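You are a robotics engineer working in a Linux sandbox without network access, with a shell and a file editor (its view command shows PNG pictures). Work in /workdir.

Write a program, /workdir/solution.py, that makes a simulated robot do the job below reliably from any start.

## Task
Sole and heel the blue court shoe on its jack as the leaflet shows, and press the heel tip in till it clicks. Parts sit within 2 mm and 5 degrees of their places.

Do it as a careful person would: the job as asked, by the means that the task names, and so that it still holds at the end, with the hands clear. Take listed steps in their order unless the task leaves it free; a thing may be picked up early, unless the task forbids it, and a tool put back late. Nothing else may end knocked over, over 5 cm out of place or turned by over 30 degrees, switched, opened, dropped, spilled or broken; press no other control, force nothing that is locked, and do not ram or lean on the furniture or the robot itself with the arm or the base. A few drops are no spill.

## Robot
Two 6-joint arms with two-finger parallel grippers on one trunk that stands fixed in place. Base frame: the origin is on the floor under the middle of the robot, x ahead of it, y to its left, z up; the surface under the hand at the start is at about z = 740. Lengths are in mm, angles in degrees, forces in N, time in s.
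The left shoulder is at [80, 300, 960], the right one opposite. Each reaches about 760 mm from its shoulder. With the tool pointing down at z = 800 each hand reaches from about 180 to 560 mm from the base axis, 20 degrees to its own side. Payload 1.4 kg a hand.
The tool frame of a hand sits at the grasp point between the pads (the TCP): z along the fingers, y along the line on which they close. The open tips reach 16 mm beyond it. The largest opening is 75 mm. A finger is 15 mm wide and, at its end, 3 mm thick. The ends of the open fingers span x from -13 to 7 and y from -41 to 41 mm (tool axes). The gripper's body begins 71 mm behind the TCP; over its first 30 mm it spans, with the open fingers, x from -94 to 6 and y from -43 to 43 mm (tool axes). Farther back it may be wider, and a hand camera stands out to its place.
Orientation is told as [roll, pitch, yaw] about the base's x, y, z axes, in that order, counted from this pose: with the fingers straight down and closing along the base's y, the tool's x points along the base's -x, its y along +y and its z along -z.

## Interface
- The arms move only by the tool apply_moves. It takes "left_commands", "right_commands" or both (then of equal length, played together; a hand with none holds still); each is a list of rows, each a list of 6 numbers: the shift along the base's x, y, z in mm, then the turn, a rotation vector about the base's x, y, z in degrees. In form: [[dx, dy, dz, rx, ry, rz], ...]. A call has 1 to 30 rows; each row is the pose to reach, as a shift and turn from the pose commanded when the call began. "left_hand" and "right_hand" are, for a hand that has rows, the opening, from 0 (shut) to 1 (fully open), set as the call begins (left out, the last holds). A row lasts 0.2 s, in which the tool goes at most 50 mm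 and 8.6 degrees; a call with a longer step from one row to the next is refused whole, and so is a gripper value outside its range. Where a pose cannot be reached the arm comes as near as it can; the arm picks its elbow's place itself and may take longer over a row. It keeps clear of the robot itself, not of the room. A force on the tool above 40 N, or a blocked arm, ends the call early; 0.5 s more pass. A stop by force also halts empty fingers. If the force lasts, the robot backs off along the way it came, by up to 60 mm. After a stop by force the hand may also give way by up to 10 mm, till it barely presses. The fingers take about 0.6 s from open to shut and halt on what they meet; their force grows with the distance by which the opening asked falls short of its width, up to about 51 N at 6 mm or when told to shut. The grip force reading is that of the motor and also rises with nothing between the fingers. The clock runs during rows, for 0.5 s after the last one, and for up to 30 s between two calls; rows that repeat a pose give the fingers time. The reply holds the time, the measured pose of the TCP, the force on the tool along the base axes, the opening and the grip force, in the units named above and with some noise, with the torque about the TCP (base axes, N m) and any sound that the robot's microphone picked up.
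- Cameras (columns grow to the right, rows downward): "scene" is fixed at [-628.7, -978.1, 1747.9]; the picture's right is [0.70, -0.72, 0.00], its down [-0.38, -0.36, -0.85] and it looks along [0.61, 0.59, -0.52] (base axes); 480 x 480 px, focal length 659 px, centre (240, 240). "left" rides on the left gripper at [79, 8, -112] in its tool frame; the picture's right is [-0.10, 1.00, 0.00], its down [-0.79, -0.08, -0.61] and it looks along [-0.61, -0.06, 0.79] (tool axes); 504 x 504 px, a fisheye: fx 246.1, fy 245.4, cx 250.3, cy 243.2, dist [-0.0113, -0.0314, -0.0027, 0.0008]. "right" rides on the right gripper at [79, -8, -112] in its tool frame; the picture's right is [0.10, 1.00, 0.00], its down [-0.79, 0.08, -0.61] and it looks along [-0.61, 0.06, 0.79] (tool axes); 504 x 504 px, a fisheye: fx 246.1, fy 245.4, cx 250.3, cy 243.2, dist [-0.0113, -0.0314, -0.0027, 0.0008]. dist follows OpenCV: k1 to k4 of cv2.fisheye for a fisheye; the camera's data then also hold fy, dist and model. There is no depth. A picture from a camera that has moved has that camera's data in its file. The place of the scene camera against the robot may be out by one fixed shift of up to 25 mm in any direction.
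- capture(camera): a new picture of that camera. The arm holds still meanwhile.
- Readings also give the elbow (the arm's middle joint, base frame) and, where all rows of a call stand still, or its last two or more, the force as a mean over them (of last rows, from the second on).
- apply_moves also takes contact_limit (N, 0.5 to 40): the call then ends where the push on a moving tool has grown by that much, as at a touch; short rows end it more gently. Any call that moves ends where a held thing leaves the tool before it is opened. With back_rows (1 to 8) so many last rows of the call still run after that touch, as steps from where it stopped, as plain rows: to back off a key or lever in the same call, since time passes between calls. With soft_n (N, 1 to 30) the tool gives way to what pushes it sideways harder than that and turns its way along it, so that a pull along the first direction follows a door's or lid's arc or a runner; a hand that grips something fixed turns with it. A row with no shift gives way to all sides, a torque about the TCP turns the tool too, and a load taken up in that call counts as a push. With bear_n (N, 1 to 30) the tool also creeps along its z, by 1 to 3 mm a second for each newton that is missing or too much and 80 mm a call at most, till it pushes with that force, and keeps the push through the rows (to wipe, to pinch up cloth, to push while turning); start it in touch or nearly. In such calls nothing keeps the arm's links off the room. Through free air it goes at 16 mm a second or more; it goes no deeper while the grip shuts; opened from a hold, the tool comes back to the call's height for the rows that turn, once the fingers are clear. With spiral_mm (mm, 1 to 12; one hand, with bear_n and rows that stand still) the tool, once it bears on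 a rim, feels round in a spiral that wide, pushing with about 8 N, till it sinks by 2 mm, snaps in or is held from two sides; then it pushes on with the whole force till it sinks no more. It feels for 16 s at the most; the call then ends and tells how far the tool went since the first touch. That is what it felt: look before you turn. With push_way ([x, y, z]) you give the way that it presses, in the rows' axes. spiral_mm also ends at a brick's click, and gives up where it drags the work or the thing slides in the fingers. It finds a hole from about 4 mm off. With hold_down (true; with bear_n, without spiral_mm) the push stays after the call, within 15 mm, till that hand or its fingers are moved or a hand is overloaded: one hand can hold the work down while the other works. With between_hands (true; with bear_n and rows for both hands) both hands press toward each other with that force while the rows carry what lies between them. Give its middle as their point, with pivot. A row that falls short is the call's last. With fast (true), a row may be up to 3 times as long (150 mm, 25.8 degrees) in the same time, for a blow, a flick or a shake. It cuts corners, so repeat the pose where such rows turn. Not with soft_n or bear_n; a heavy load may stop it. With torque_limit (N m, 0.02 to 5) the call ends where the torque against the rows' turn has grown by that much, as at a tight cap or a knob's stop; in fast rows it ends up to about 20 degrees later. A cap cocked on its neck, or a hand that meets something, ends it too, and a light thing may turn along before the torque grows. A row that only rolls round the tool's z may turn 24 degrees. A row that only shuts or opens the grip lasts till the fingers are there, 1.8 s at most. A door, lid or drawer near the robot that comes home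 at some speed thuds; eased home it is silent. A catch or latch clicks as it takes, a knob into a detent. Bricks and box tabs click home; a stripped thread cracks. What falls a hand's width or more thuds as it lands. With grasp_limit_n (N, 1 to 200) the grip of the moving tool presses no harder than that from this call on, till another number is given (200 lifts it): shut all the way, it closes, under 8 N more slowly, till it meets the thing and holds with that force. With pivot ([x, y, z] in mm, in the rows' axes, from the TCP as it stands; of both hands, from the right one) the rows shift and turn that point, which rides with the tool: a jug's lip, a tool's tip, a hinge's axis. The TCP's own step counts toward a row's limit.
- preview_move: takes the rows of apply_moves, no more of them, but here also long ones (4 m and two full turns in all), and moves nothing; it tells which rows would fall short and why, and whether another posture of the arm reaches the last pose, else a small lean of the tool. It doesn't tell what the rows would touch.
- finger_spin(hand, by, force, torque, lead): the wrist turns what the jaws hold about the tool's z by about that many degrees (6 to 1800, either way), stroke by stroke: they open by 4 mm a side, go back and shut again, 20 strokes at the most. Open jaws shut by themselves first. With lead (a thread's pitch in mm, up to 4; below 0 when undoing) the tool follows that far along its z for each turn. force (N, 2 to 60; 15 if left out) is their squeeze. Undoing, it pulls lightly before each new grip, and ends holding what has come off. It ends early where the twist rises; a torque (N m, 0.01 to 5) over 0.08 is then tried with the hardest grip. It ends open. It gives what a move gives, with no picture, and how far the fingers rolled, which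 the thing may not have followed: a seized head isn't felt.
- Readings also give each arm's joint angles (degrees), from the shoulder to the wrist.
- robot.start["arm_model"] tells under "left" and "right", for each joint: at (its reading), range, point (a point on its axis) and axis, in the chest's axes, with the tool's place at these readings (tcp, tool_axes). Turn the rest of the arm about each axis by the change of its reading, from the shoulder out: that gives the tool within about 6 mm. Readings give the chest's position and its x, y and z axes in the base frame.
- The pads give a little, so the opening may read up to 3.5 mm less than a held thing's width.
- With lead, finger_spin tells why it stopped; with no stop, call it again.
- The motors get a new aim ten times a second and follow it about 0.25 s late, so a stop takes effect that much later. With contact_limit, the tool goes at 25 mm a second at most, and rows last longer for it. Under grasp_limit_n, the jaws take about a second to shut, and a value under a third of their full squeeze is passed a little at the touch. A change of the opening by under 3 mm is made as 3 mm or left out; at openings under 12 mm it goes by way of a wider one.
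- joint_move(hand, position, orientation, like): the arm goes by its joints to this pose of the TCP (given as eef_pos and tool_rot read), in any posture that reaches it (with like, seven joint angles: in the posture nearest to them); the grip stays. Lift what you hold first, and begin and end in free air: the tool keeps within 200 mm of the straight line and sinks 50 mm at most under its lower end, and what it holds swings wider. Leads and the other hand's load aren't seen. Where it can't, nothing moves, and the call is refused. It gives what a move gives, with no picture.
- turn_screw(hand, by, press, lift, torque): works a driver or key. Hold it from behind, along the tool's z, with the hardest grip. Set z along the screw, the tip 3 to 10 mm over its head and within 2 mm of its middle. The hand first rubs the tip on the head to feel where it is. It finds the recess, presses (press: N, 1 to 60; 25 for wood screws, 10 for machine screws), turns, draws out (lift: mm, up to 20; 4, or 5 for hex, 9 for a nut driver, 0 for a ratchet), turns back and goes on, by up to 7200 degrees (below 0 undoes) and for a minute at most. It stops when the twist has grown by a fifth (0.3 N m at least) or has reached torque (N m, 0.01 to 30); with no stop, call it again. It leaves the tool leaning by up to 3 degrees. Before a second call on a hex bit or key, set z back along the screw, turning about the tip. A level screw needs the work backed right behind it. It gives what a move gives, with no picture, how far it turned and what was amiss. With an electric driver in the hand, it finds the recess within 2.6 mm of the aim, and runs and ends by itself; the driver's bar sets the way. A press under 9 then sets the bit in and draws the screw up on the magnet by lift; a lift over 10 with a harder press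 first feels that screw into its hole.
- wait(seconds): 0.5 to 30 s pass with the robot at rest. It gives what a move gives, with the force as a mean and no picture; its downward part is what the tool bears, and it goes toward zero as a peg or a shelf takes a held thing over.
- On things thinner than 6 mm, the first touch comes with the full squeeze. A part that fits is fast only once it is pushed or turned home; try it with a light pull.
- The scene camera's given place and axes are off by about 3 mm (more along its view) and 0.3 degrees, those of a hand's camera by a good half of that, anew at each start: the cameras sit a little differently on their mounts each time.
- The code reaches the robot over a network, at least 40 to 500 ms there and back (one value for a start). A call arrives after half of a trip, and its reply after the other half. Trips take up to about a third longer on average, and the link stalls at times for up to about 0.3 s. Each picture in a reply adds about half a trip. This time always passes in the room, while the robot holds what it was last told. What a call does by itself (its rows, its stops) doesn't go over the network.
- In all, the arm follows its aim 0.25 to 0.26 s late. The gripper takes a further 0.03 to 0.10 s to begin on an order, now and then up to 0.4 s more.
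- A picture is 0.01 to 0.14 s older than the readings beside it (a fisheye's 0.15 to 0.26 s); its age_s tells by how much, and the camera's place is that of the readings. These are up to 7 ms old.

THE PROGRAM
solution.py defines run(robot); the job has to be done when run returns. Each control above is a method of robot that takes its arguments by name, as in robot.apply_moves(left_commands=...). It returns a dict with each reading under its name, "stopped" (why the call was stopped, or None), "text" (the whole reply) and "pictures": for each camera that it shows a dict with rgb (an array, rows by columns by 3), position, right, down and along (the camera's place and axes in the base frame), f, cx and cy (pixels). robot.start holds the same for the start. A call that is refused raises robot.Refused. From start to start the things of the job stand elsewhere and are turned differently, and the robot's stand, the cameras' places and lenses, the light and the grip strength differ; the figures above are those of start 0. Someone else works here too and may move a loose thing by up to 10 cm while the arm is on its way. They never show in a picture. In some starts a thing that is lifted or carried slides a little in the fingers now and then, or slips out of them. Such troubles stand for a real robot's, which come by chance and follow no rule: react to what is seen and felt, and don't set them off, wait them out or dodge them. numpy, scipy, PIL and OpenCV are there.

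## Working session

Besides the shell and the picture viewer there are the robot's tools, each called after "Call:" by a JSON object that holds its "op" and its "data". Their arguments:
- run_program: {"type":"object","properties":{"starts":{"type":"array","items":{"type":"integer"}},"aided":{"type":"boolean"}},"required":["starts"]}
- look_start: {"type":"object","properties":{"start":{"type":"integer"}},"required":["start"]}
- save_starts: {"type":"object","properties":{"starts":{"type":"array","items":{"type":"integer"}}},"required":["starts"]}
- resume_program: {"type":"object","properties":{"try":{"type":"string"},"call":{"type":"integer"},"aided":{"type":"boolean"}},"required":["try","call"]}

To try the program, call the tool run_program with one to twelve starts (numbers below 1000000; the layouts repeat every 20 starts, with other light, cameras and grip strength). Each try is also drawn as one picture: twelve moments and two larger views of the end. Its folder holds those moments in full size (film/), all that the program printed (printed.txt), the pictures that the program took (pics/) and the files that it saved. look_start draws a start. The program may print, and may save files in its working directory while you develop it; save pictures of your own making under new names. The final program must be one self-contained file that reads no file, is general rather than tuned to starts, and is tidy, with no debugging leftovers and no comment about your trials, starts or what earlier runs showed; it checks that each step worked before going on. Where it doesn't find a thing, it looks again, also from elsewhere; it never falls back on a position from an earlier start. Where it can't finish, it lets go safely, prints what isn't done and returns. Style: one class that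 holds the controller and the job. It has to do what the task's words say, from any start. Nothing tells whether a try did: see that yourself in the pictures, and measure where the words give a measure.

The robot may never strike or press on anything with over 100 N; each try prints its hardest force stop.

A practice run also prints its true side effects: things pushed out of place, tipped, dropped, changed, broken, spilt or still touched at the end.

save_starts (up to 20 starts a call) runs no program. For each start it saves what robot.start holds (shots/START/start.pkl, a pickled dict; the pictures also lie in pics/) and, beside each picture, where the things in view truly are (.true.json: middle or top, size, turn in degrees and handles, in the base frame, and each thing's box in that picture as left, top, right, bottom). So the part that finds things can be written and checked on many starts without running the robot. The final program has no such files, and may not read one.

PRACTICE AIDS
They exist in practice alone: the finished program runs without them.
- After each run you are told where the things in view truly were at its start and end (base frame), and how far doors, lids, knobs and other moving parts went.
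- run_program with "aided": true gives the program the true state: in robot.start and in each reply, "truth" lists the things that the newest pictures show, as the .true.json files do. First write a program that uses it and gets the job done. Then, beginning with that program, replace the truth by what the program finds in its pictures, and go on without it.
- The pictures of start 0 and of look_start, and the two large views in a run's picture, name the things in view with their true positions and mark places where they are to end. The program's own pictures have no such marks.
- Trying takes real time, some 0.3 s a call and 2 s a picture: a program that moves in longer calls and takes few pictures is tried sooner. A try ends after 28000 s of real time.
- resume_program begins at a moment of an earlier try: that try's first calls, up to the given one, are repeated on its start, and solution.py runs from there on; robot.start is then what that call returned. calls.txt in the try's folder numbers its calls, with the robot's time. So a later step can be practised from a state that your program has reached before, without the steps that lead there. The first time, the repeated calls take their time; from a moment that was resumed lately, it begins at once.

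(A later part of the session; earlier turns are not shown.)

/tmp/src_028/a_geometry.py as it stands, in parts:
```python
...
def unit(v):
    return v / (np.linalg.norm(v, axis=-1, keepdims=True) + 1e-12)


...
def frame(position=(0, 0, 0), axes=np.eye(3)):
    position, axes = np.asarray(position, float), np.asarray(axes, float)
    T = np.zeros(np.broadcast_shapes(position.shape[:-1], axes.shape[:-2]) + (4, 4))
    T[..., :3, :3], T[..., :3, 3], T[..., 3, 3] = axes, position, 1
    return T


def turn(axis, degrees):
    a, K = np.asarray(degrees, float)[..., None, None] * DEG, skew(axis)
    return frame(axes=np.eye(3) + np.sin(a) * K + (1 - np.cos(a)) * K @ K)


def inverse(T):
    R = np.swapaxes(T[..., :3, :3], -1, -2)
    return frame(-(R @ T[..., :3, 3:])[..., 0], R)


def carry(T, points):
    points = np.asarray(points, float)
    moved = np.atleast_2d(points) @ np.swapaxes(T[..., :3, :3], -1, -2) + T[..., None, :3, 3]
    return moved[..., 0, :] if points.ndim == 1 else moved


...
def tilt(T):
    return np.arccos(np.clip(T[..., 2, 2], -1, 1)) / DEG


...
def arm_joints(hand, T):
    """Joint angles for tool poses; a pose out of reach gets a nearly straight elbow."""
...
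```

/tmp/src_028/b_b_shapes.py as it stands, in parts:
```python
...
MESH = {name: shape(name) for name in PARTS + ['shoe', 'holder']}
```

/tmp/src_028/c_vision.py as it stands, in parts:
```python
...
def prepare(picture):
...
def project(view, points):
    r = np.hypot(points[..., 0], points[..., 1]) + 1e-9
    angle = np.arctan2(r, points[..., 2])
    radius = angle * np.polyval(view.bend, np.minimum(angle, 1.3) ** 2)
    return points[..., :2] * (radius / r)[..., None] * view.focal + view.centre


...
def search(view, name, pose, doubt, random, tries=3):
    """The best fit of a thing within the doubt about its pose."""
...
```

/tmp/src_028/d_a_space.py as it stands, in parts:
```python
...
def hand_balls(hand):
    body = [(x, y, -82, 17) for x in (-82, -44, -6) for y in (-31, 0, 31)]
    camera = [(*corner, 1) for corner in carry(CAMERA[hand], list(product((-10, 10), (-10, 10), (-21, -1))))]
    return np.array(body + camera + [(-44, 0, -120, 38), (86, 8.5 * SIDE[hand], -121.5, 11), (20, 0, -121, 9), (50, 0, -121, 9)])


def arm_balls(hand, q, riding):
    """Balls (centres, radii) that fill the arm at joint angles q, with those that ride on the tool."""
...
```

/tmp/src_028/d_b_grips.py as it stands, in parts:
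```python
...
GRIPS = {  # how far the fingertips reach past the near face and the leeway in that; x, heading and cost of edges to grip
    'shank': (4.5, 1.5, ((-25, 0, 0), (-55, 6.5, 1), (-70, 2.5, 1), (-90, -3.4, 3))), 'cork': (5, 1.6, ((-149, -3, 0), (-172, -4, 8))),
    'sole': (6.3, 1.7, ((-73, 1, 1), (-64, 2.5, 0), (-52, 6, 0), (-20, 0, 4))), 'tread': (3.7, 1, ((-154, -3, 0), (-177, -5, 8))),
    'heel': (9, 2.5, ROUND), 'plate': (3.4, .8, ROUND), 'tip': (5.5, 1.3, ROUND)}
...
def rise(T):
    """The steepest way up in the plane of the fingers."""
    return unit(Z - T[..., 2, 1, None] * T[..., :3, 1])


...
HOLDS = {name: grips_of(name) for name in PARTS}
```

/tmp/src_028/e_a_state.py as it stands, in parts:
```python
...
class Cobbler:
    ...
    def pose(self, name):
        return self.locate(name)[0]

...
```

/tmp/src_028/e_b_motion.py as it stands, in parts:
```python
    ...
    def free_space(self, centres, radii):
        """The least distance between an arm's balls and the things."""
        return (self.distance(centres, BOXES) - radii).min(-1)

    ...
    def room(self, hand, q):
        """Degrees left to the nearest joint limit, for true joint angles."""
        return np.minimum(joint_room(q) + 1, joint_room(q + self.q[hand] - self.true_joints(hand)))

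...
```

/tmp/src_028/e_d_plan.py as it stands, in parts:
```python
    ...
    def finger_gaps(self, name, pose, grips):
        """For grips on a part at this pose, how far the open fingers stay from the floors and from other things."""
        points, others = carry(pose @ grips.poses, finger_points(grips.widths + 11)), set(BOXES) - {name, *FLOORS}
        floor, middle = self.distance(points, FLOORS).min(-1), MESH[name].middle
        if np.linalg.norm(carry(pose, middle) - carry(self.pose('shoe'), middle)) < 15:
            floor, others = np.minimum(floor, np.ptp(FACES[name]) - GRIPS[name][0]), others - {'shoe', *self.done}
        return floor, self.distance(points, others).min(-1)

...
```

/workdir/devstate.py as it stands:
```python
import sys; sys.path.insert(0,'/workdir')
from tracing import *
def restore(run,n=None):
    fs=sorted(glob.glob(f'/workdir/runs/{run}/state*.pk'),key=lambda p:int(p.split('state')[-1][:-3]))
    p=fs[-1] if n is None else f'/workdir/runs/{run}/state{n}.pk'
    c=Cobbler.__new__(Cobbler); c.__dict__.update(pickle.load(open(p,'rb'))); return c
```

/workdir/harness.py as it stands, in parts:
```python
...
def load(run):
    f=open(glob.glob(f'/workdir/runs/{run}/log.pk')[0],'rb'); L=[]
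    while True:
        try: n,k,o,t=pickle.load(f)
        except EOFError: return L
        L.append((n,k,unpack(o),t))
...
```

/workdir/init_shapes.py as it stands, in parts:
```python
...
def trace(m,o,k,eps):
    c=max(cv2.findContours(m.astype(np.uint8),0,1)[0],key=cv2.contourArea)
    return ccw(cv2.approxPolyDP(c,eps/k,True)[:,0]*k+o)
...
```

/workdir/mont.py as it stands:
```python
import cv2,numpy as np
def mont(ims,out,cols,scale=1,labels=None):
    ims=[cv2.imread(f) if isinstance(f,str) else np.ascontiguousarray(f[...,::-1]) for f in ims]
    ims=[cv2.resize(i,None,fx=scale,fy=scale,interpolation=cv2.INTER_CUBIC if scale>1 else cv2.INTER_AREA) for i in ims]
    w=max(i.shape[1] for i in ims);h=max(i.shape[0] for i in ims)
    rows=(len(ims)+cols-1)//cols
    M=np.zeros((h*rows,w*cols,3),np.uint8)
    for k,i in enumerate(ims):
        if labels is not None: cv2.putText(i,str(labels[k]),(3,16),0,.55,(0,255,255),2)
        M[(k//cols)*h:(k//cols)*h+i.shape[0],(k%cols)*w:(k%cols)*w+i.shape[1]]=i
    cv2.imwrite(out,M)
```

View /workdir/v/b.png

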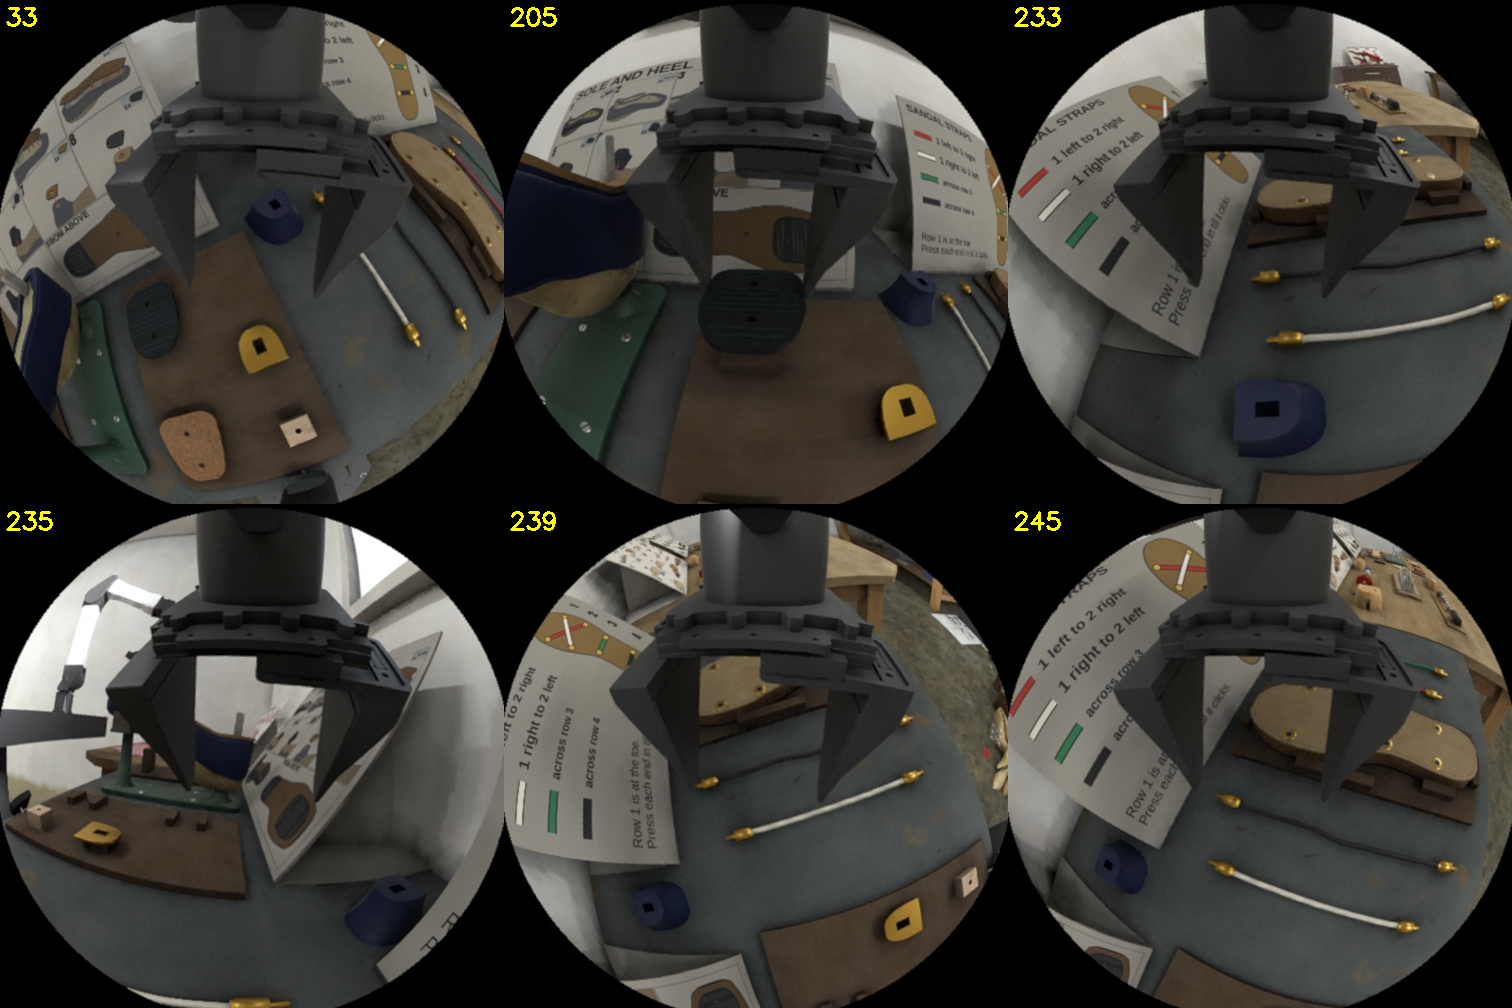

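View /workdir/v/a.png

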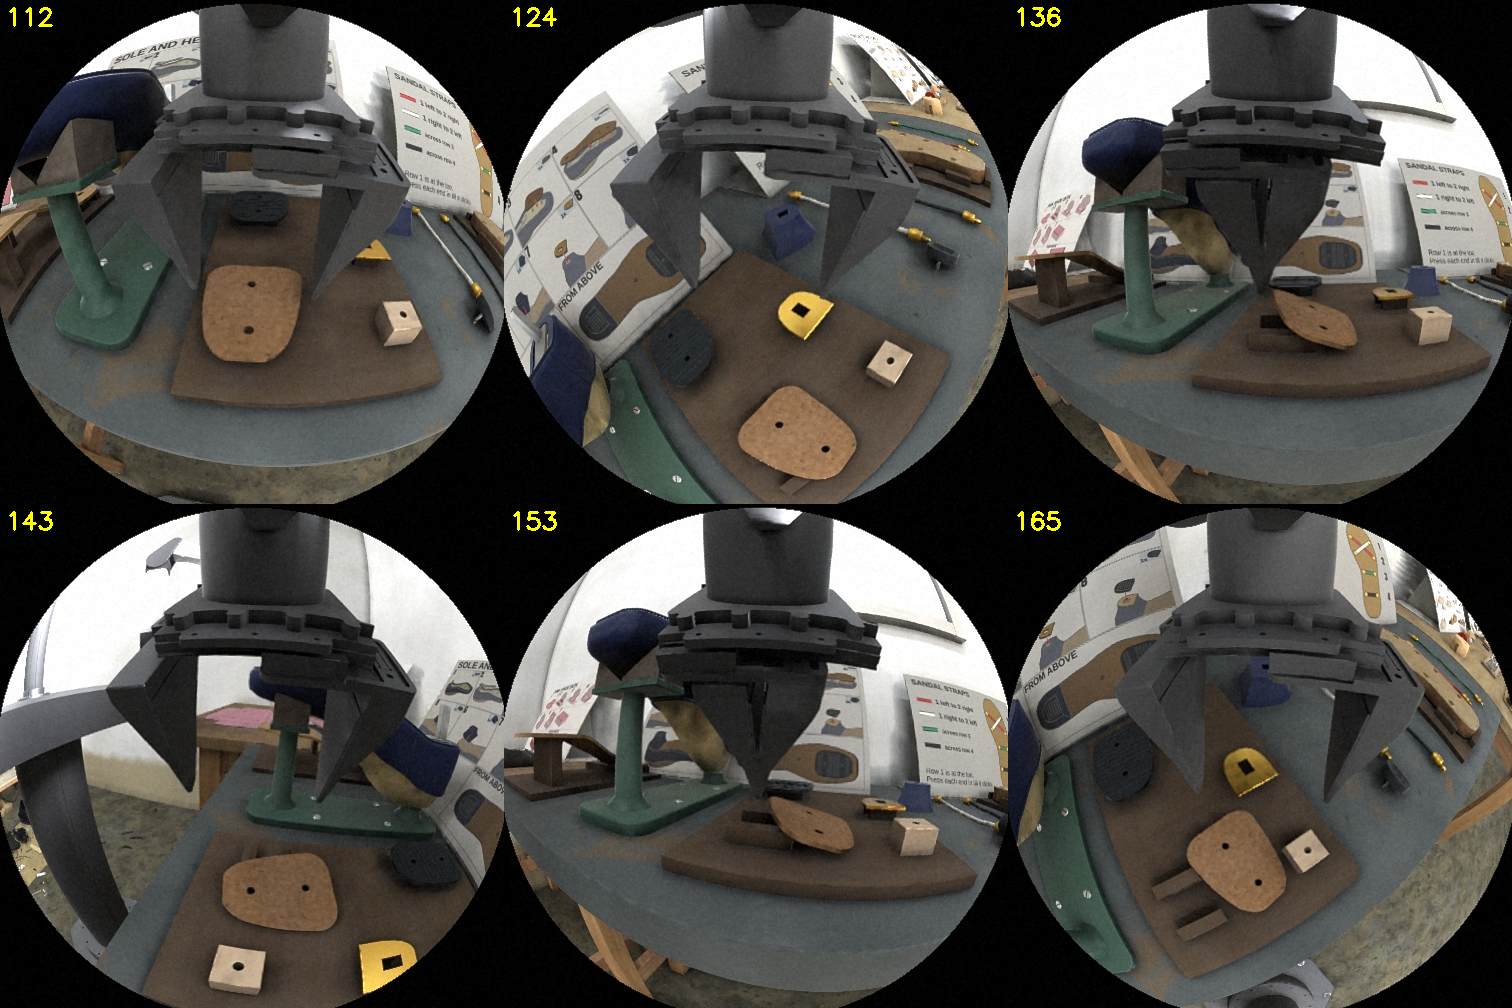

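```bash
cd /workdir; cat src/d_b_grips.py; grep -n "def blobs" -A32 src/c_vision.py; grep -n "^STANCES\|^GUIDES\|^def core_of\|^def stance_turns\|^def variants\|^def rise" -A12 src/*.py | cut -d- -f3- | cut -c1-150 | head -90; ls runs | grep -E "^02[0-9]" | tr '\n' ' '
```

```text
# ---------------------------------------------------------------- ways to hold the parts

ROUND = ((-7, 0, 0), (0, 90, 2))
GRIPS = {  # how far the fingertips reach past the near face and the leeway in that; x, heading and cost of edges to grip
    'shank': (4.5, 1.5, ((-25, 0, 0), (-55, 6.5, 1), (-70, 2.5, 1), (-90, -3.4, 3))), 'cork': (5, 1.6, ((-149, -3, 0), (-172, -4, 8))),
    'sole': (6.3, 1.7, ((-73, 1, 1), (-64, 2.5, 0), (-52, 6, 0), (-20, 0, 4))), 'tread': (3.7, 1, ((-154, -3, 0), (-177, -5, 8))),
    'heel': (9, 2.5, ROUND), 'plate': (3.4, .8, ROUND), 'tip': (5.5, 1.3, ROUND)}
GUIDES = {  # the points of a part that must meet the post or the pins, and the lifts at which they do
    'shank': ([(0, 0), PINS[2, :2]], (41.8, 8.7)), 'cork': (PINS[:2, :2], (11.3,)),
    'sole': ([(0, 0), PINS[0, :2]], (39.3, 8.8)), 'tread': (PINS[:2, :2], (4.8,)), 'heel': ([(-12, 0), (12, 0)], (35.3,)),
    'plate': ([(-12, 0), (12, 0)], (3.5,)), 'tip': ([(-8, 0), (8, 0)], (12,))}


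def pointing(lean, band):
    """A tool pose that leans so, with the lowest band of its fingers centred on the origin and reaching down to it."""
    corners, usual = np.array([(6, 0, -11.4), (6.2, 0, REACH), (-5.4, 0, REACH), (-29.6, 0, -11.4)]), np.clip(lean, -45, 90)
    T = turn(Y, -usual) @ DOWN
    x, _, z = carry(T, np.linspace(corners[:-1], corners[1:], 60).reshape(-1, 3)).T
    low = x[z < z.min() + band]
    return turn(Y, usual - lean) @ frame([-(low.min() + low.max()) / 2, 0, -z.min()]) @ T


def grips_of(name):
    """Tool poses in a part's frame that pinch it by its edges, with the width between the fingers and a cost."""
    (depth, _, places), body, grips = GRIPS[name], hand_balls('left'), []
    leans = np.r_[-85:-45:10, -45:20:5, 20:65:2.5, 65:91:5, 100:131:10]
    for (x, edges, cost), under, flip, lean in product(places, (0, 1), (0, 180), leans):
        slope = np.arctan2(arch(x - 1) - arch(x + 1), 2) / DEG
        site = frame([x, 0, FACES[name][1 - under] + arch(x)]) @ turn(Y, slope) @ turn(Z, edges + flip) @ turn(X, 180 * under)
        T = site @ frame(-depth * Z) @ pointing(lean, 2.5)
        u, v, w = carry(inverse(T), MESH[name].points).T
        across = v[(w < REACH) & (u < 6.2) & (u > -5.4 - .88 * (REACH - w))]
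        if np.ptp(across) < 64 and (box_distance(name, np.eye(4), carry(T, body[:, :3])) > body[:, 3] + 4).all():
            grips.append((T @ frame(Y * (across.min() + across.max()) / 2), np.ptp(across), cost + ((lean - 5) / 25) ** 2))
    return Record(**dict(zip(('poses', 'widths', 'costs'), map(np.array, zip(*grips)))))


def rise(T):
    """The steepest way up in the plane of the fingers."""
    return unit(Z - T[..., 2, 1, None] * T[..., :3, 1])


def guide_points(name):
    points = ring(np.array(GUIDES[name][0], float), FACES[name][0] - TIP_PIN[1] * (name == 'tip'))
    return points + np.outer(arch(points[:, 0]), Z)


HOLDS = {name: grips_of(name) for name in PARTS}
234:def blobs(views, name, grid, free):
235-    """Points of a level grid (3 mm apart) where a patch of the thing's tint and size shows, the clearest first."""
236-    size, scores, count = np.ptp(MESH[name].points[:, 1]) / 3, [], .5
237-    for view in views:
238-        points = carry(inverse(view.pose), grid)
239-        pixels = project(view, points)
240-        shown = free & in_picture(view, pixels)
241-        shown[shown] = ~covered(view, points[shown], name)
242-        share = cv2.GaussianBlur(shown * 1., (0, 0), size / 4)
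243-        tone = cv2.GaussianBlur(sample(view.tones[0] @ np.float32(TINT[name]), pixels) * shown, (0, 0), size / 4) / (share + 1e-3)
244-        around, weights = (np.array([ndimage.shift(a, step, order=0) for step in circle(0, 0, 1.1 * size)]) for a in (tone, share))
245-        scores.append((np.tanh((tone - around) / .4) * weights).sum(0) / (weights.sum(0) + 1) * share * shown)
246-        count = count + shown
247-    score = sum(scores) / count
248-    peaks = (score > .03) & (score >= cv2.dilate(score, np.ones((int(size) | 1,) * 2)))
249-    order = np.argsort(-score[peaks])[:8]
250-    sharpness = [s[peaks].clip(0, .3) / np.linalg.norm(grid[peaks] - v.pose[:3, 3], axis=1) ** 2 for s, v in zip(scores, views)]
251-    return [(grid[peaks][k], [views[j] for j in np.argsort([-s[k] for s in sharpness])]) for k in order]
252-
253-
254-def silhouette(views, name, poses, width):
255-    """How well a thing's outline stands out in several pictures, over a width in mm, for each of many poses."""
256-    body, sums = MESH[name], np.zeros((2, len(poses)))
257-    i = np.flatnonzero((body.kind != PLAIN) & (body.weight > .5))
258-    i = i[::len(i) // 75 + 1]
259-    for view in views:
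260-        T = inverse(view.pose) @ poses
261-        eye = inverse(T)[:, :3, 3]
262-        first, second = (eye @ n[i].T > (n[i] * body.points[i]).sum(1) for n in body.normals)
263-        k, j = np.nonzero((first != second) | (first & (body.kind[i] == MARK)))
264-        ray = eye[k] - body.points[i[j]]
265-        out = np.cross(body.along[i[j]], unit(ray))
266-        weight = np.linalg.norm(out, axis=1)
src/b_b_shapes.py:127:def core_of(name):
    """The middle of a thing, the tip's pin not counted."""
    return np.r_[MESH[name].middle[:2], np.mean(FACES[name])] if name == 'tip' else MESH[name].middle


def size_of(name):
    return np.ptp(MESH[name].points[:, 0])


MESH = {name: shape(name) for name in PARTS + ['shoe', 'holder']}

src/c_vision.py:8:STANCES = {  # pitch angles at which a part can lie
    'shank': (0, -22, 165), 'cork': (0, 180), 'sole': (0, -12, 166), 'tread': (0, 180), 'heel': (0, 180, -105),
    'plate': (0,), 'tip': (0, -34, 180)}


def prepare(picture):
    rgb = picture['rgb'].astype(np.float32)
    mixed = cv2.GaussianBlur(rgb @ np.float32([(.35, .5, .15), (.7, -.6, -.1), (-.25, -.45, .7)]).T, (0, 0), .7)
    return Record(focal=np.array([picture['f'], picture['fy']]), centre=np.array([picture['cx'], picture['cy']]) + .5,
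                  bend=np.r_[np.flip(picture['dist']), 1], tones={0: np.log(rgb + 20)}, pose=None, solids={}, balls=None,
                  burnt=cv2.erode(np.float32(rgb.min(2) > 243), np.ones((5, 5))),
                  slopes=[cv2.Scharr(mixed, -1, *way, scale=1 / 32) for way in ((1, 0), (0, 1))])


src/c_vision.py:285:def stance_turns(name, pose):
    """Rotation vectors, in a part's frame, that would bring it to each of the stances in which it can lie."""
    up = turn(Y, STANCES.get(name, (0,)))[:, 2, :3]
    return unit(np.cross(up, pose[2, :3])) * np.arccos(np.clip(up @ pose[2, :3], -1, 1))[:, None]


src/c_vision.py:291:def variants(name, pose, kind, random):
    """Other poses to try about a part's middle: shaken a little, laid in a stance, or turned so that it looks much the same."""
    if kind == 'shaken':
        turns = [screw(spread(.7, 250 / size_of(name)) * random.normal(size=6)) for _ in range(4)]
    elif kind == 'laid':
        turns = [screw(np.r_[0, 0, 0, way]) for way in stance_turns(name, pose) if np.linalg.norm(way) < 40 * DEG]
    else:
        turns = [turn(Z, a) @ turn(X, b) for b in (0, 180)[:len(STANCES[name])] for a in range(0, 360, 90 if name in PARTS[4:] else 180)][1:]
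    return [pose @ frame(core_of(name)) @ T @ frame(-core_of(name)) for T in turns]


def anneal(views, name, spot, poses, random):
    """Breed poses of a thing round this spot, from these turns, till they match the pictures. Gives the distinct best."""

src/d_b_grips.py:10:GUIDES = {  # the points of a part that must meet the post or the pins, and the lifts at which they do
    'shank': ([(0, 0), PINS[2, :2]], (41.8, 8.7)), 'cork': (PINS[:2, :2], (11.3,)),
    'sole': ([(0, 0), PINS[0, :2]], (39.3, 8.8)), 'tread': (PINS[:2, :2], (4.8,)), 'heel': ([(-12, 0), (12, 0)], (35.3,)),
    'plate': ([(-12, 0), (12, 0)], (3.5,)), 'tip': ([(-8, 0), (8, 0)], (12,))}


def pointing(lean, band):
    """A tool pose that leans so, with the lowest band of its fingers centred on the origin and reaching down to it."""
    corners, usual = np.array([(6, 0, -11.4), (6.2, 0, REACH), (-5.4, 0, REACH), (-29.6, 0, -11.4)]), np.clip(lean, -45, 90)
    T = turn(Y, -usual) @ DOWN
    x, _, z = carry(T, np.linspace(corners[:-1], corners[1:], 60).reshape(-1, 3)).T
    low = x[z < z.min() + band]
    return turn(Y, usual - lean) @ frame([-(low.min() + low.max()) / 2, 0, -z.min()]) @ T

src/d_b_grips.py:40:def rise(T):
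    """The steepest way up in the plane of the fingers."""
    return unit(Z - T[..., 2, 1, None] * T[..., :3, 1])


def guide_points(name):
    points = ring(np.array(GUIDES[name][0], float), FACES[name][0] - TIP_PIN[1] * (name == 'tip'))
    return points + np.outer(arch(points[:, 0]), Z)


HOLDS = {name: grips_of(name) for name in PARTS}
020_start0 021_start60 021_start61 021_start62 021_start63 021_start66 021_start67 021_start68 021_start72 021_start75 021_start76 021_start77 021_start79 022_start80 022_start81 022_start82 022_start83 022_start87 022_start91 022_start92 022_start93 022_start94 022_start96 022_start97 022_start98 023_start102 023_start104 023_start105 023_start106 023_start108 023_start109 023_start110 023_start114 023_start115 023_start118 023_start119 023_start138 024_start106 024_start138 025_start200 025_start201 025_start203 025_start206 025_start215 025_start218 026_start300 026_start301 026_start303 026_start304 026_start306 026_start307 026_start311 026_start312 026_start313 026_start316 026_start318 026_start319 027_start319 028_start401 028_start402 028_start405 028_start406 028_start408 028_start409 028_start410 028_start414 028_start415 028_start417 028_start418 028_start419 
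```

```bash
cd /workdir; python3 - <<'E'
import cv2,numpy as np,glob
import sys; sys.path.insert(0,'/workdir')
from mont import mont
run='028_start402'
caps=[int(l.split()[0]) for l in open(f'/workdir/runs/{run}/calls.txt') if 'capture' in l]
P=sorted(p for p in glob.glob(f'/workdir/runs/{run}/pics/*.png') if '/000_' not in p)
ims=[cv2.convertScaleAbs(cv2.imread(P[caps.index(n)])[::-1,::-1,::-1],alpha=1.9) for n in (263,265,253)]
mont(ims,'v/a.png',3,1.25,[263,265,253])
E
cat > /tmp/drop.py <<'E'
import sys; sys.path.insert(0,'/workdir')
from devstate import *
from scipy.spatial import ConvexHull
RAIL={'cork':(-68,40,21,13),'tread':(62,39,21,13),'plate':(-1,-48,11,9)}
def dropped(c,name,dx,dy,yaw,flip=0):
    """resting pose of a flat part over its rails"""
    B=c.fixtures['board']; x,y,a,b=RAIL[name]; m=MESH[name].middle
    L=turn(Z,yaw)@turn(X,180*flip)@frame(-m); h=-carry(L,MESH[name].points)[:,2].min()
    T=frame([x+dx,y+dy,10+h])@L
    over=np.array([np.sign(dx)*max(0,abs(dx)-a),np.sign(dy)*max(0,abs(dy)-b),0.])
    if np.linalg.norm(over)>0:
        u=unit(over); piv=np.array([x+dx,y+dy,10])-over
        for ang in np.arange(0,60,.5):
            R=frame(piv)@turn(np.cross(Z,u),ang)@frame(-piv)@T
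            if carry(R,MESH[name].points)[:,2].min()<0: break
        T=R
    return B@T
def why(c,name,hand):
    g=HOLDS[name]; pose=c.pose(name); T=pose@g.poses
    q=arm_joints(hand,np.array([T,frame(45*rise(T))@T])); room=c.room(hand,q).min(0)
    body=c.free_space(*arm_balls(hand,q,hand_balls(hand))).min(0); fl,ot=c.finger_gaps(name,pose,g)
    ok=[(rise(T)[:,2]>.6)&(T[:,2,2]<0),room>2.5,body>5,ot>.5,fl>2-GRIPS[name][0]]
    cum=np.cumprod(ok,0).astype(bool)
    return [int(x.sum()) for x in cum], 'fl %.1f'%fl[cum[3]].max() if cum[3].any() else '', 'ot %.1f'%ot[cum[2]].max() if cum[2].any() else ''
def before(run,name):
    n=[int(l.split()[0]) for l in open(f'/workdir/runs/{run}/trace.txt') if f'MOUNT {name}' in l][0]; c=restore(run,n); c.attempts=[]; c.detours=[]; return c
if __name__=='__main__':
    name=sys.argv[2]; c=before(sys.argv[1],name)
    for dx,dy,yaw in [(0,0,0),(0,-14,0),(0,-17,8),(0,-20,8),(0,-26,0),(0,14,0),(0,20,0),(0,26,-8),(-24,0,0),(24,0,10),(0,0,30),(0,0,60),(0,0,90),(0,-16,35)]:
        c.poses[name]=dropped(c,name,dx,dy,yaw); print(dx,dy,yaw,'tilt %.0f'%tilt(c.pose(name)),why(c,name,'right'),why(c,name,'left'))
E
python3 /tmp/drop.py 024_start138 cork; python3 /tmp/drop.py 024_start138 tread;  python3 /tmp/drop.py 027_start319 cork
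```

```text
0 0 0 tilt 0 ([180, 50, 43, 43, 43], 'fl 7.5', 'ot 10.1') ([180, 36, 22, 22, 22], 'fl 7.5', 'ot 9.0')
0 -14 0 tilt 19 ([180, 47, 45, 45, 0], 'fl -3.3', 'ot 22.5') ([180, 15, 1, 1, 0], 'fl -3.4', 'ot 22.6')
0 -17 8 tilt 20 ([180, 44, 42, 42, 0], 'fl -5.0', 'ot 18.3') ([180, 7, 0, 0, 0], '', '')
0 -20 8 tilt 18 ([180, 45, 42, 42, 0], 'fl -4.7', 'ot 15.5') ([180, 7, 0, 0, 0], '', '')
0 -26 0 tilt 14 ([180, 48, 45, 45, 0], 'fl -3.3', 'ot 13.4') ([180, 17, 1, 1, 0], 'fl -3.3', 'ot 13.4')
0 14 0 tilt 19 ([180, 47, 0, 0, 0], '', '') ([180, 51, 0, 0, 0], '', '')
0 20 0 tilt 16 ([180, 47, 0, 0, 0], '', '') ([180, 51, 0, 0, 0], '', '')
0 26 -8 tilt 14 ([180, 51, 0, 0, 0], '', '') ([180, 49, 0, 0, 0], '', '')
-24 0 0 tilt 15 ([180, 46, 41, 41, 41], 'fl 11.1', 'ot 12.4') ([180, 43, 23, 23, 23], 'fl 10.4', 'ot 12.4')
24 0 10 tilt 15 ([180, 47, 43, 42, 42], 'fl 8.9', 'ot 14.1') ([180, 20, 8, 8, 8], 'fl 7.6', 'ot 14.1')
0 0 30 tilt 0 ([180, 47, 21, 21, 21], 'fl 7.5', 'ot 24.6') ([180, 0, 0, 0, 0], '', '')
0 0 60 tilt 0 ([180, 53, 22, 22, 22], 'fl 7.5', 'ot 35.6') ([180, 0, 0, 0, 0], '', '')
0 0 90 tilt 0 ([180, 94, 39, 39, 39], 'fl 7.2', 'ot 48.8') ([180, 38, 0, 0, 0], '', '')
0 -16 35 tilt 19 ([180, 45, 35, 35, 17], 'fl -0.5', 'ot 30.1') ([180, 0, 0, 0, 0], '', '')
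0 0 0 tilt 0 ([180, 45, 29, 29, 29], 'fl 9.8', 'ot 11.0') ([180, 17, 1, 1, 1], 'fl 9.8', 'ot 11.0')
0 -14 0 tilt 19 ([180, 46, 31, 31, 0], 'fl -2.2', 'ot 45.1') ([180, 3, 0, 0, 0], '', '')
0 -17 8 tilt 18 ([180, 45, 31, 31, 0], 'fl -2.4', 'ot 48.2') ([180, 0, 0, 0, 0], '', '')
0 -20 8 tilt 16 ([180, 45, 31, 31, 0], 'fl -2.3', 'ot 50.5') ([180, 0, 0, 0, 0], '', '')
0 -26 0 tilt 14 ([180, 46, 31, 31, 0], 'fl -1.8', 'ot 44.9') ([180, 4, 0, 0, 0], '', '')
0 14 0 tilt 19 ([180, 37, 0, 0, 0], '', '') ([180, 33, 0, 0, 0], '', '')
0 20 0 tilt 16 ([180, 38, 0, 0, 0], '', '') ([180, 32, 0, 0, 0], '', '')
0 26 -8 tilt 13 ([180, 37, 0, 0, 0], '', '') ([180, 33, 0, 0, 0], '', '')
-24 0 0 tilt 15 ([180, 46, 27, 27, 27], 'fl 11.5', 'ot 15.4') ([180, 28, 4, 4, 4], 'fl 11.5', 'ot 15.3')
24 0 10 tilt 14 ([180, 35, 24, 24, 24], 'fl 11.2', 'ot 16.6') ([180, 3, 0, 0, 0], '', '')
0 0 30 tilt 0 ([180, 44, 27, 27, 27], 'fl 8.8', 'ot 24.6') ([180, 0, 0, 0, 0], '', '')
0 0 60 tilt 0 ([180, 45, 31, 30, 30], 'fl 8.3', 'ot 49.4') ([180, 0, 0, 0, 0], '', '')
0 0 90 tilt 0 ([180, 59, 26, 26, 26], 'fl 7.4', 'ot 45.2') ([180, 3, 0, 0, 0], '', '')
0 -16 35 tilt 17 ([180, 41, 20, 20, 10], 'fl 1.7', 'ot 44.8') ([180, 0, 0, 0, 0], '', '')
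0 0 0 tilt 0 ([180, 71, 20, 20, 20], 'fl 7.5', 'ot 15.5') ([180, 53, 5, 5, 5], 'fl 7.5', 'ot 10.5')
0 -14 0 tilt 19 ([180, 37, 14, 14, 0], 'fl -3.5', 'ot 20.1') ([180, 29, 0, 0, 0], '', '')
0 -17 8 tilt 20 ([180, 35, 17, 17, 0], 'fl -5.2', 'ot 14.9') ([180, 20, 0, 0, 0], '', '')
0 -20 8 tilt 18 ([180, 35, 13, 13, 0], 'fl -4.9', 'ot 12.9') ([180, 24, 0, 0, 0], '', '')
0 -26 0 tilt 14 ([180, 39, 14, 14, 0], 'fl -3.4', 'ot 11.4') ([180, 34, 0, 0, 0], '', '')
0 14 0 tilt 19 ([180, 74, 0, 0, 0], '', '') ([180, 61, 0, 0, 0], '', '')
0 20 0 tilt 16 ([180, 75, 0, 0, 0], '', '') ([180, 61, 0, 0, 0], '', '')
0 26 -8 tilt 14 ([180, 97, 0, 0, 0], '', '') ([180, 58, 0, 0, 0], '', '')
-24 0 0 tilt 15 ([180, 82, 20, 20, 20], 'fl 11.1', 'ot 15.6') ([180, 54, 5, 5, 5], 'fl 10.5', 'ot 10.5')
24 0 10 tilt 15 ([180, 54, 27, 27, 27], 'fl 8.9', 'ot 11.7') ([180, 48, 8, 8, 8], 'fl 8.3', 'ot 11.7')
0 0 30 tilt 0 ([180, 39, 0, 0, 0], '', '') ([180, 89, 7, 7, 7], 'fl 6.7', 'ot 12.0')
0 0 60 tilt 0 ([180, 39, 4, 4, 4], 'fl 7.5', 'ot 19.0') ([180, 90, 0, 0, 0], '', '')
0 0 90 tilt 0 ([180, 79, 26, 26, 26], 'fl 7.0', 'ot 43.7') ([180, 50, 0, 0, 0], '', '')
0 -16 35 tilt 19 ([180, 33, 10, 10, 5], 'fl 0.0', 'ot 21.6') ([180, 0, 0, 0, 0], '', '')
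```

View /workdir/v/a.png

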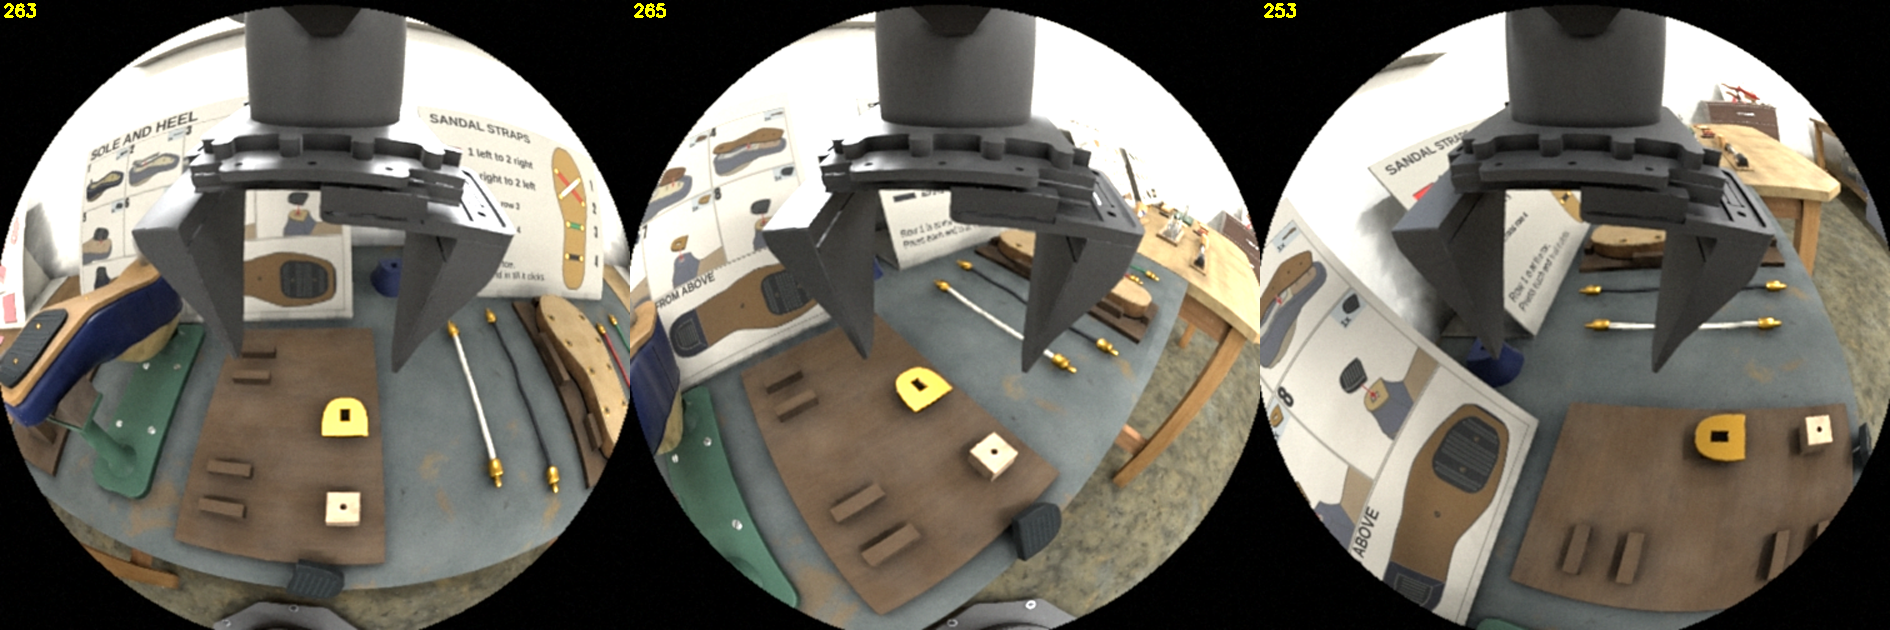

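```bash
cd /workdir; cat replay.py | head -50; python3 - <<'E'
import glob,re,numpy as np
for d in sorted(glob.glob('runs/0[12]*/trace.txt')):
    L=open(d).read().split('\n'); cur=None; last=None; held=False
    if any('DROP' in l for l in L): continue
    for i,l in enumerate(L):
        if ' MOUNT ' in l: cur=l.split()[2]; last=None; busy=False
        m=re.search(r'\| T \[(.*?)\] t(\d+) h(-?\d+)',l)
        if 'left the fingers' in l and 'MISHAP' in l:
            nx=next((re.search(r'\| T \[(.*?)\] t(\d+) h(-?\d+)',x) for x in L[i:] if '| T [' in x),None)
            if nx and last is not None: print(d.split('/')[1],l.split()[0],cur,'SLIP',(np.array(nx[1].split(),float)-last[0]).round(),'tilt',last[1],'->',nx[2],'dh',int(nx[3])-int(last[2]), '|',[x.strip()[:70] for x in L[i-3:i] if 'REPLY' in x])
        if cur and 'PICK' in l: busy=True
        if m and cur:
            p=np.array(m[1].split(),float)
            if last is not None and ' in [' not in l and not held and np.linalg.norm(p-last[0])>30: print(d.split('/')[1],l.split()[0],cur,'JUMP',(p-last[0]).round(),p)
            held=' in [' in l; last=(p,m[2],m[3])
E
```

```text
"""dev only: feed a log to the estimator"""
from harness import *
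from cobbler import *
import cobbler as cb
from mont import mont
NAMES={'steel shank':'shank','leather sole':'sole','cork filler':'cork','rubber tread':'tread','block heel':'heel','heel plate':'plate','heel tip':'tip','unsoled court shoe':'shoe'}
def truths(o): return {NAMES.get(t['name'],t['name']):t for t in o.get('truth',[])}
def steps(L,c):
    """yields (i,hand,picture,truth,tag) for captures, keeps c's readings and aims"""
    for i,(n,k,o,t) in enumerate(L):
        if n=='apply_moves':
            for h in SIDE:
                if h+'_commands' in k:
                    r=np.array(k[h+'_commands'][-1]); T=arm_chain(h,c.aim[h])[0]
                    c.aim[h]=arm_joints(h,frame(T[:3,3]+r[:3],Rotation.from_rotvec(r[3:],degrees=True).as_matrix()@T[:3,:3]))
        if 'left_eef_pos' in o and n!='start': c.note(o)
        if n in('capture','start'):
            for h,p in o['pictures'].items():
                if h!='scene': yield i,h,p,truths(o),t
def overlay(view,rgb,items,size=None,n=400,g=.7):
    """items: (name,mesh,pose); crop round the first one; upright"""
    E=[outline(view,*it) for it in items]; u=E[0].pixels if len(E[0].pixels) else np.array([[250,150.]])
    m=(u.min(0)+u.max(0))/2; s=size or max(np.ptp(u,axis=0).max()*1.25,60); k=n/s
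    A=np.array([[-k,0,n/2+k*m[0]],[0,-k,n/2+k*m[1]]]); im=cv2.warpAffine((255*(rgb/255.)**g).astype(np.uint8),A,(n,n),flags=cv2.INTER_CUBIC)
    for e,col in zip(E,[(255,0,0),(0,255,0),(0,255,255),(255,0,255),(255,255,0)]*3):
        for x,y in (e.pixels@A[:,:2].T+A[:,2]+.5).astype(int):
            if 0<=x<n and 0<=y<n: im[y,x:x+1+(k>3)]=col
    return im
015_start0 293 tip JUMP [41. 19.  0.] [ 362. -292.  750.]
018_start43 140 sole SLIP [-26.  -5. -30.] tilt 0 -> 0 dh -5 | ["140   REPLY ['stopped in row 4 (right hand): the held thing left the t"]
018_start44 256 heel SLIP [-4. -7.  0.] tilt 0 -> 0 dh 11 | ["256   REPLY ['stopped in row 6 (left hand): the held thing left the to"]
018_start45 255 heel SLIP [-10.   0.   0.] tilt 0 -> 0 dh -3 | ["255   REPLY ['stopped in row 6 (right hand): the held thing left the t"]
018_start56 152 sole SLIP [  5. -21. -32.] tilt 0 -> 0 dh -2 | ["152   REPLY ['stopped in row 5 (left hand): the held thing left the to"]
019_start67 99 shank SLIP [ -7.   2. -29.] tilt 0 -> 2 dh 2 | ["99   REPLY ['stopped in row 2 (left hand): the held thing left the too"]
019_start70 258 heel JUMP [30.  2.  0.] [ 340. -303.  756.]
021_start72 227 heel SLIP [-2. -3.  0.] tilt 0 -> 0 dh 0 | ["227   REPLY ['stopped in row 5 (right hand): the held thing left the t"]
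021_start72 253 heel SLIP [-16.  -5.   0.] tilt 0 -> 0 dh 25 | ["253   REPLY ['stopped in row 6 (right hand): the held thing left the t"]
024_start138 232 tread SLIP [-10.  14. -28.] tilt 1 -> 0 dh -1 | ["232   REPLY ['heard: thud', 'stopped in row 5 (right hand): the held t"]
```

```bash
cd /workdir; python3 - <<'E'
import glob,json
seen={}
for f in sorted(glob.glob('shots/*/pics/*.true.json')):
    J=json.load(open(f)); J=J if isinstance(J,list) else J.get('things',J)
    shoe=[t for t in J if t['name']=='unsoled court shoe']
    for t in J:
        if any(w in t['name'] for w in ('card','leaflet','jack','rest','board')) and shoe:
            s=shoe[0].get('centre') or shoe[0].get('middle'); c=t.get('centre') or t.get('middle')
            seen.setdefault(t['name'],set()).add((round(c[0]-s[0]-90.7),round(c[1]-s[1]),round(c[2]),tuple(t.get('size',())),t.get('yaw'),t.get('tilt')))
for k,v in seen.items(): print(k,len(v),sorted(v)[:4])
E
cat /tmp/q2.py
```

```text
sole rest 5 [(-112, 169, 770, (240.0, 140.0, 60.0), -179.0, 0), (-104, 152, 770, (240.0, 140.0, 60.0), -171.0, 0), (-98, 146, 770, (240.0, 140.0, 60.0), -176.0, 0), (-94, 148, 770, (240.0, 140.0, 60.0), -178.0, 0)]
parts board 1 [(-109, -142, 752, (156.0, 240.0, 24.0), -93.0, 0)]
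import sys; sys.path.insert(0,'/workdir')
from replay import *
f=open(f'/workdir/runs/{sys.argv[1]}/log.pk','rb'); L=[]
while True:
    try: L.append(pickle.load(f))
    except EOFError: break
for i in map(int,sys.argv[2:]):
    n,k,o,t=L[i]; print(i,n,{a:(np.array(b).round(1) if 'commands' in a else b) for a,b in k.items()}); print(o['text'])
```

```bash
cd /workdir; cat > /tmp/card.py <<'E'
import sys; sys.path.insert(0,'/workdir')
from devstate import *
run='027_start319'
def load(p):
    f=open(p,'rb'); L=[]
    while True:
        try: L.append(pickle.load(f))
        except EOFError: return L
L=load(f'/workdir/runs/{run}/log.pk'); E=load(f'/workdir/runs/{run}/est.pk')
for n,k,o,t in L:
    for x in o.get('truth',[]):
        if 'card' in x['name']: card=x
print(card)
ims=[]
for n,hand,pose,poses,*_ in E:
    if n in (25,27,31,304,306,308):
        p=L[n][2]['pictures'][hand]; v=prepare(p); v.pose=pose; S=poses['shoe']; im=np.clip(p['rgb']*1.5,0,255).astype(np.uint8).copy()
        def line(a,b,col):
            for u in project(v,carry(inverse(pose)@S,np.linspace(a,b,60))):
                if 0<=u[0]<504 and 0<=u[1]<504: im[int(u[1]),int(u[0])]=col
        def rect(x,y0,y1,h,a,col):
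            F=frame([x,0,-104])@turn(Y,a); c=carry(F,[(0,y0,0),(0,y1,0),(0,y1,h),(0,y0,h)])
            for i in range(4): line(c[i],c[(i+1)%4],col)
        rect(31,-215,215,310,31,(255,0,0)); rect(*map(float,sys.argv[1:6]),(0,255,0))
        ims.append(im[::-1,::-1].copy())
mont(ims,'/workdir/v/a.png',3,1.2)
E
python3 /tmp/card.py 76 -661 -321 280 31
```

```text
{'name': 'pattern card', 'centre': [614.0, -520.0, 860.0], 'size': [360.0, 148.0, 241.0], 'yaw': -90.0, 'tilt': 0, 'foot_top_z': [740.0, 981.0]}Traceback (most recent call last):
  File "/tmp/card.py", line 17, in <module>
    p=L[n][2]['pictures'][hand]; v=prepare(p); v.pose=pose; S=poses['shoe']; im=np.clip(p['rgb']*1.5,0,255).astype(np.uint8).copy()
                                   ~~~~~~~^^^
  File "/workdir/cobbler.py", line 370, in prepare
    mixed = cv2.GaussianBlur(rgb @ np.float32([(.35, .5, .15), (.7, -.6, -.1), (-.25, -.45, .7)]).T, (0, 0), .7)
                             ~~~~^~~~~~~~~~~~~~~~~~~~~~~~~~~~~~~~~~~~~~~~~~~~~~~~~~~~~~~~~~~~~~~~~~
ValueError: matmul: Input operand 1 has a mismatch in its core dimension 0, with gufunc signature (n?,k),(k,m?)->(n?,m?) (size 3 is different from 317091)
```

View /workdir/v/a.png

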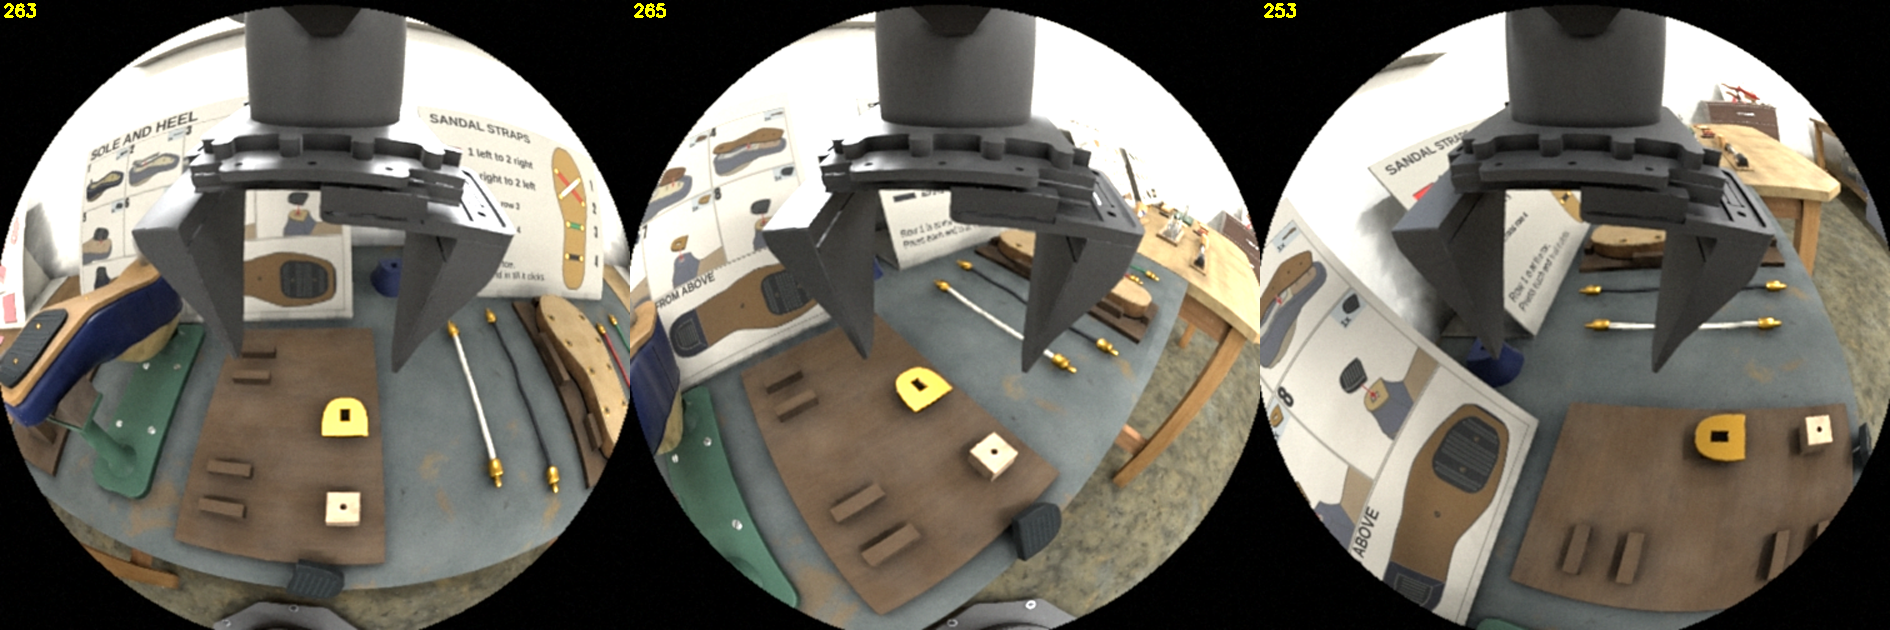

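```bash
cd /workdir; grep -n "imdecode\|def load" -B1 -A3 harness.py | head -30; sed -i "s|p=L\[n\]\[2\]\['pictures'\]\[hand\];|p=dict(L[n][2]['pictures'][hand]); p['rgb']=cv2.imdecode(p['rgb'],1);|" /tmp/card.py; python3 /tmp/card.py 74 -671 -311 280 31
```

```text
9-    if 'pictures' not in o or not o['pictures']: return o
10:    return {**o,'pictures':{k:{**p,'rgb':cv2.imdecode(p['rgb'],1)} for k,p in o['pictures'].items()}}
11-class Overtime(BaseException): pass
12-class Logged:
13-    limit=3600
--
21-        return f
22:def load(run):
23-    f=open(glob.glob(f'/workdir/runs/{run}/log.pk')[0],'rb'); L=[]
24-    while True:
25-        try: n,k,o,t=pickle.load(f)
{'name': 'pattern card', 'centre': [614.0, -520.0, 860.0], 'size': [360.0, 148.0, 241.0], 'yaw': -90.0, 'tilt': 0, 'foot_top_z': [740.0, 981.0]}
```

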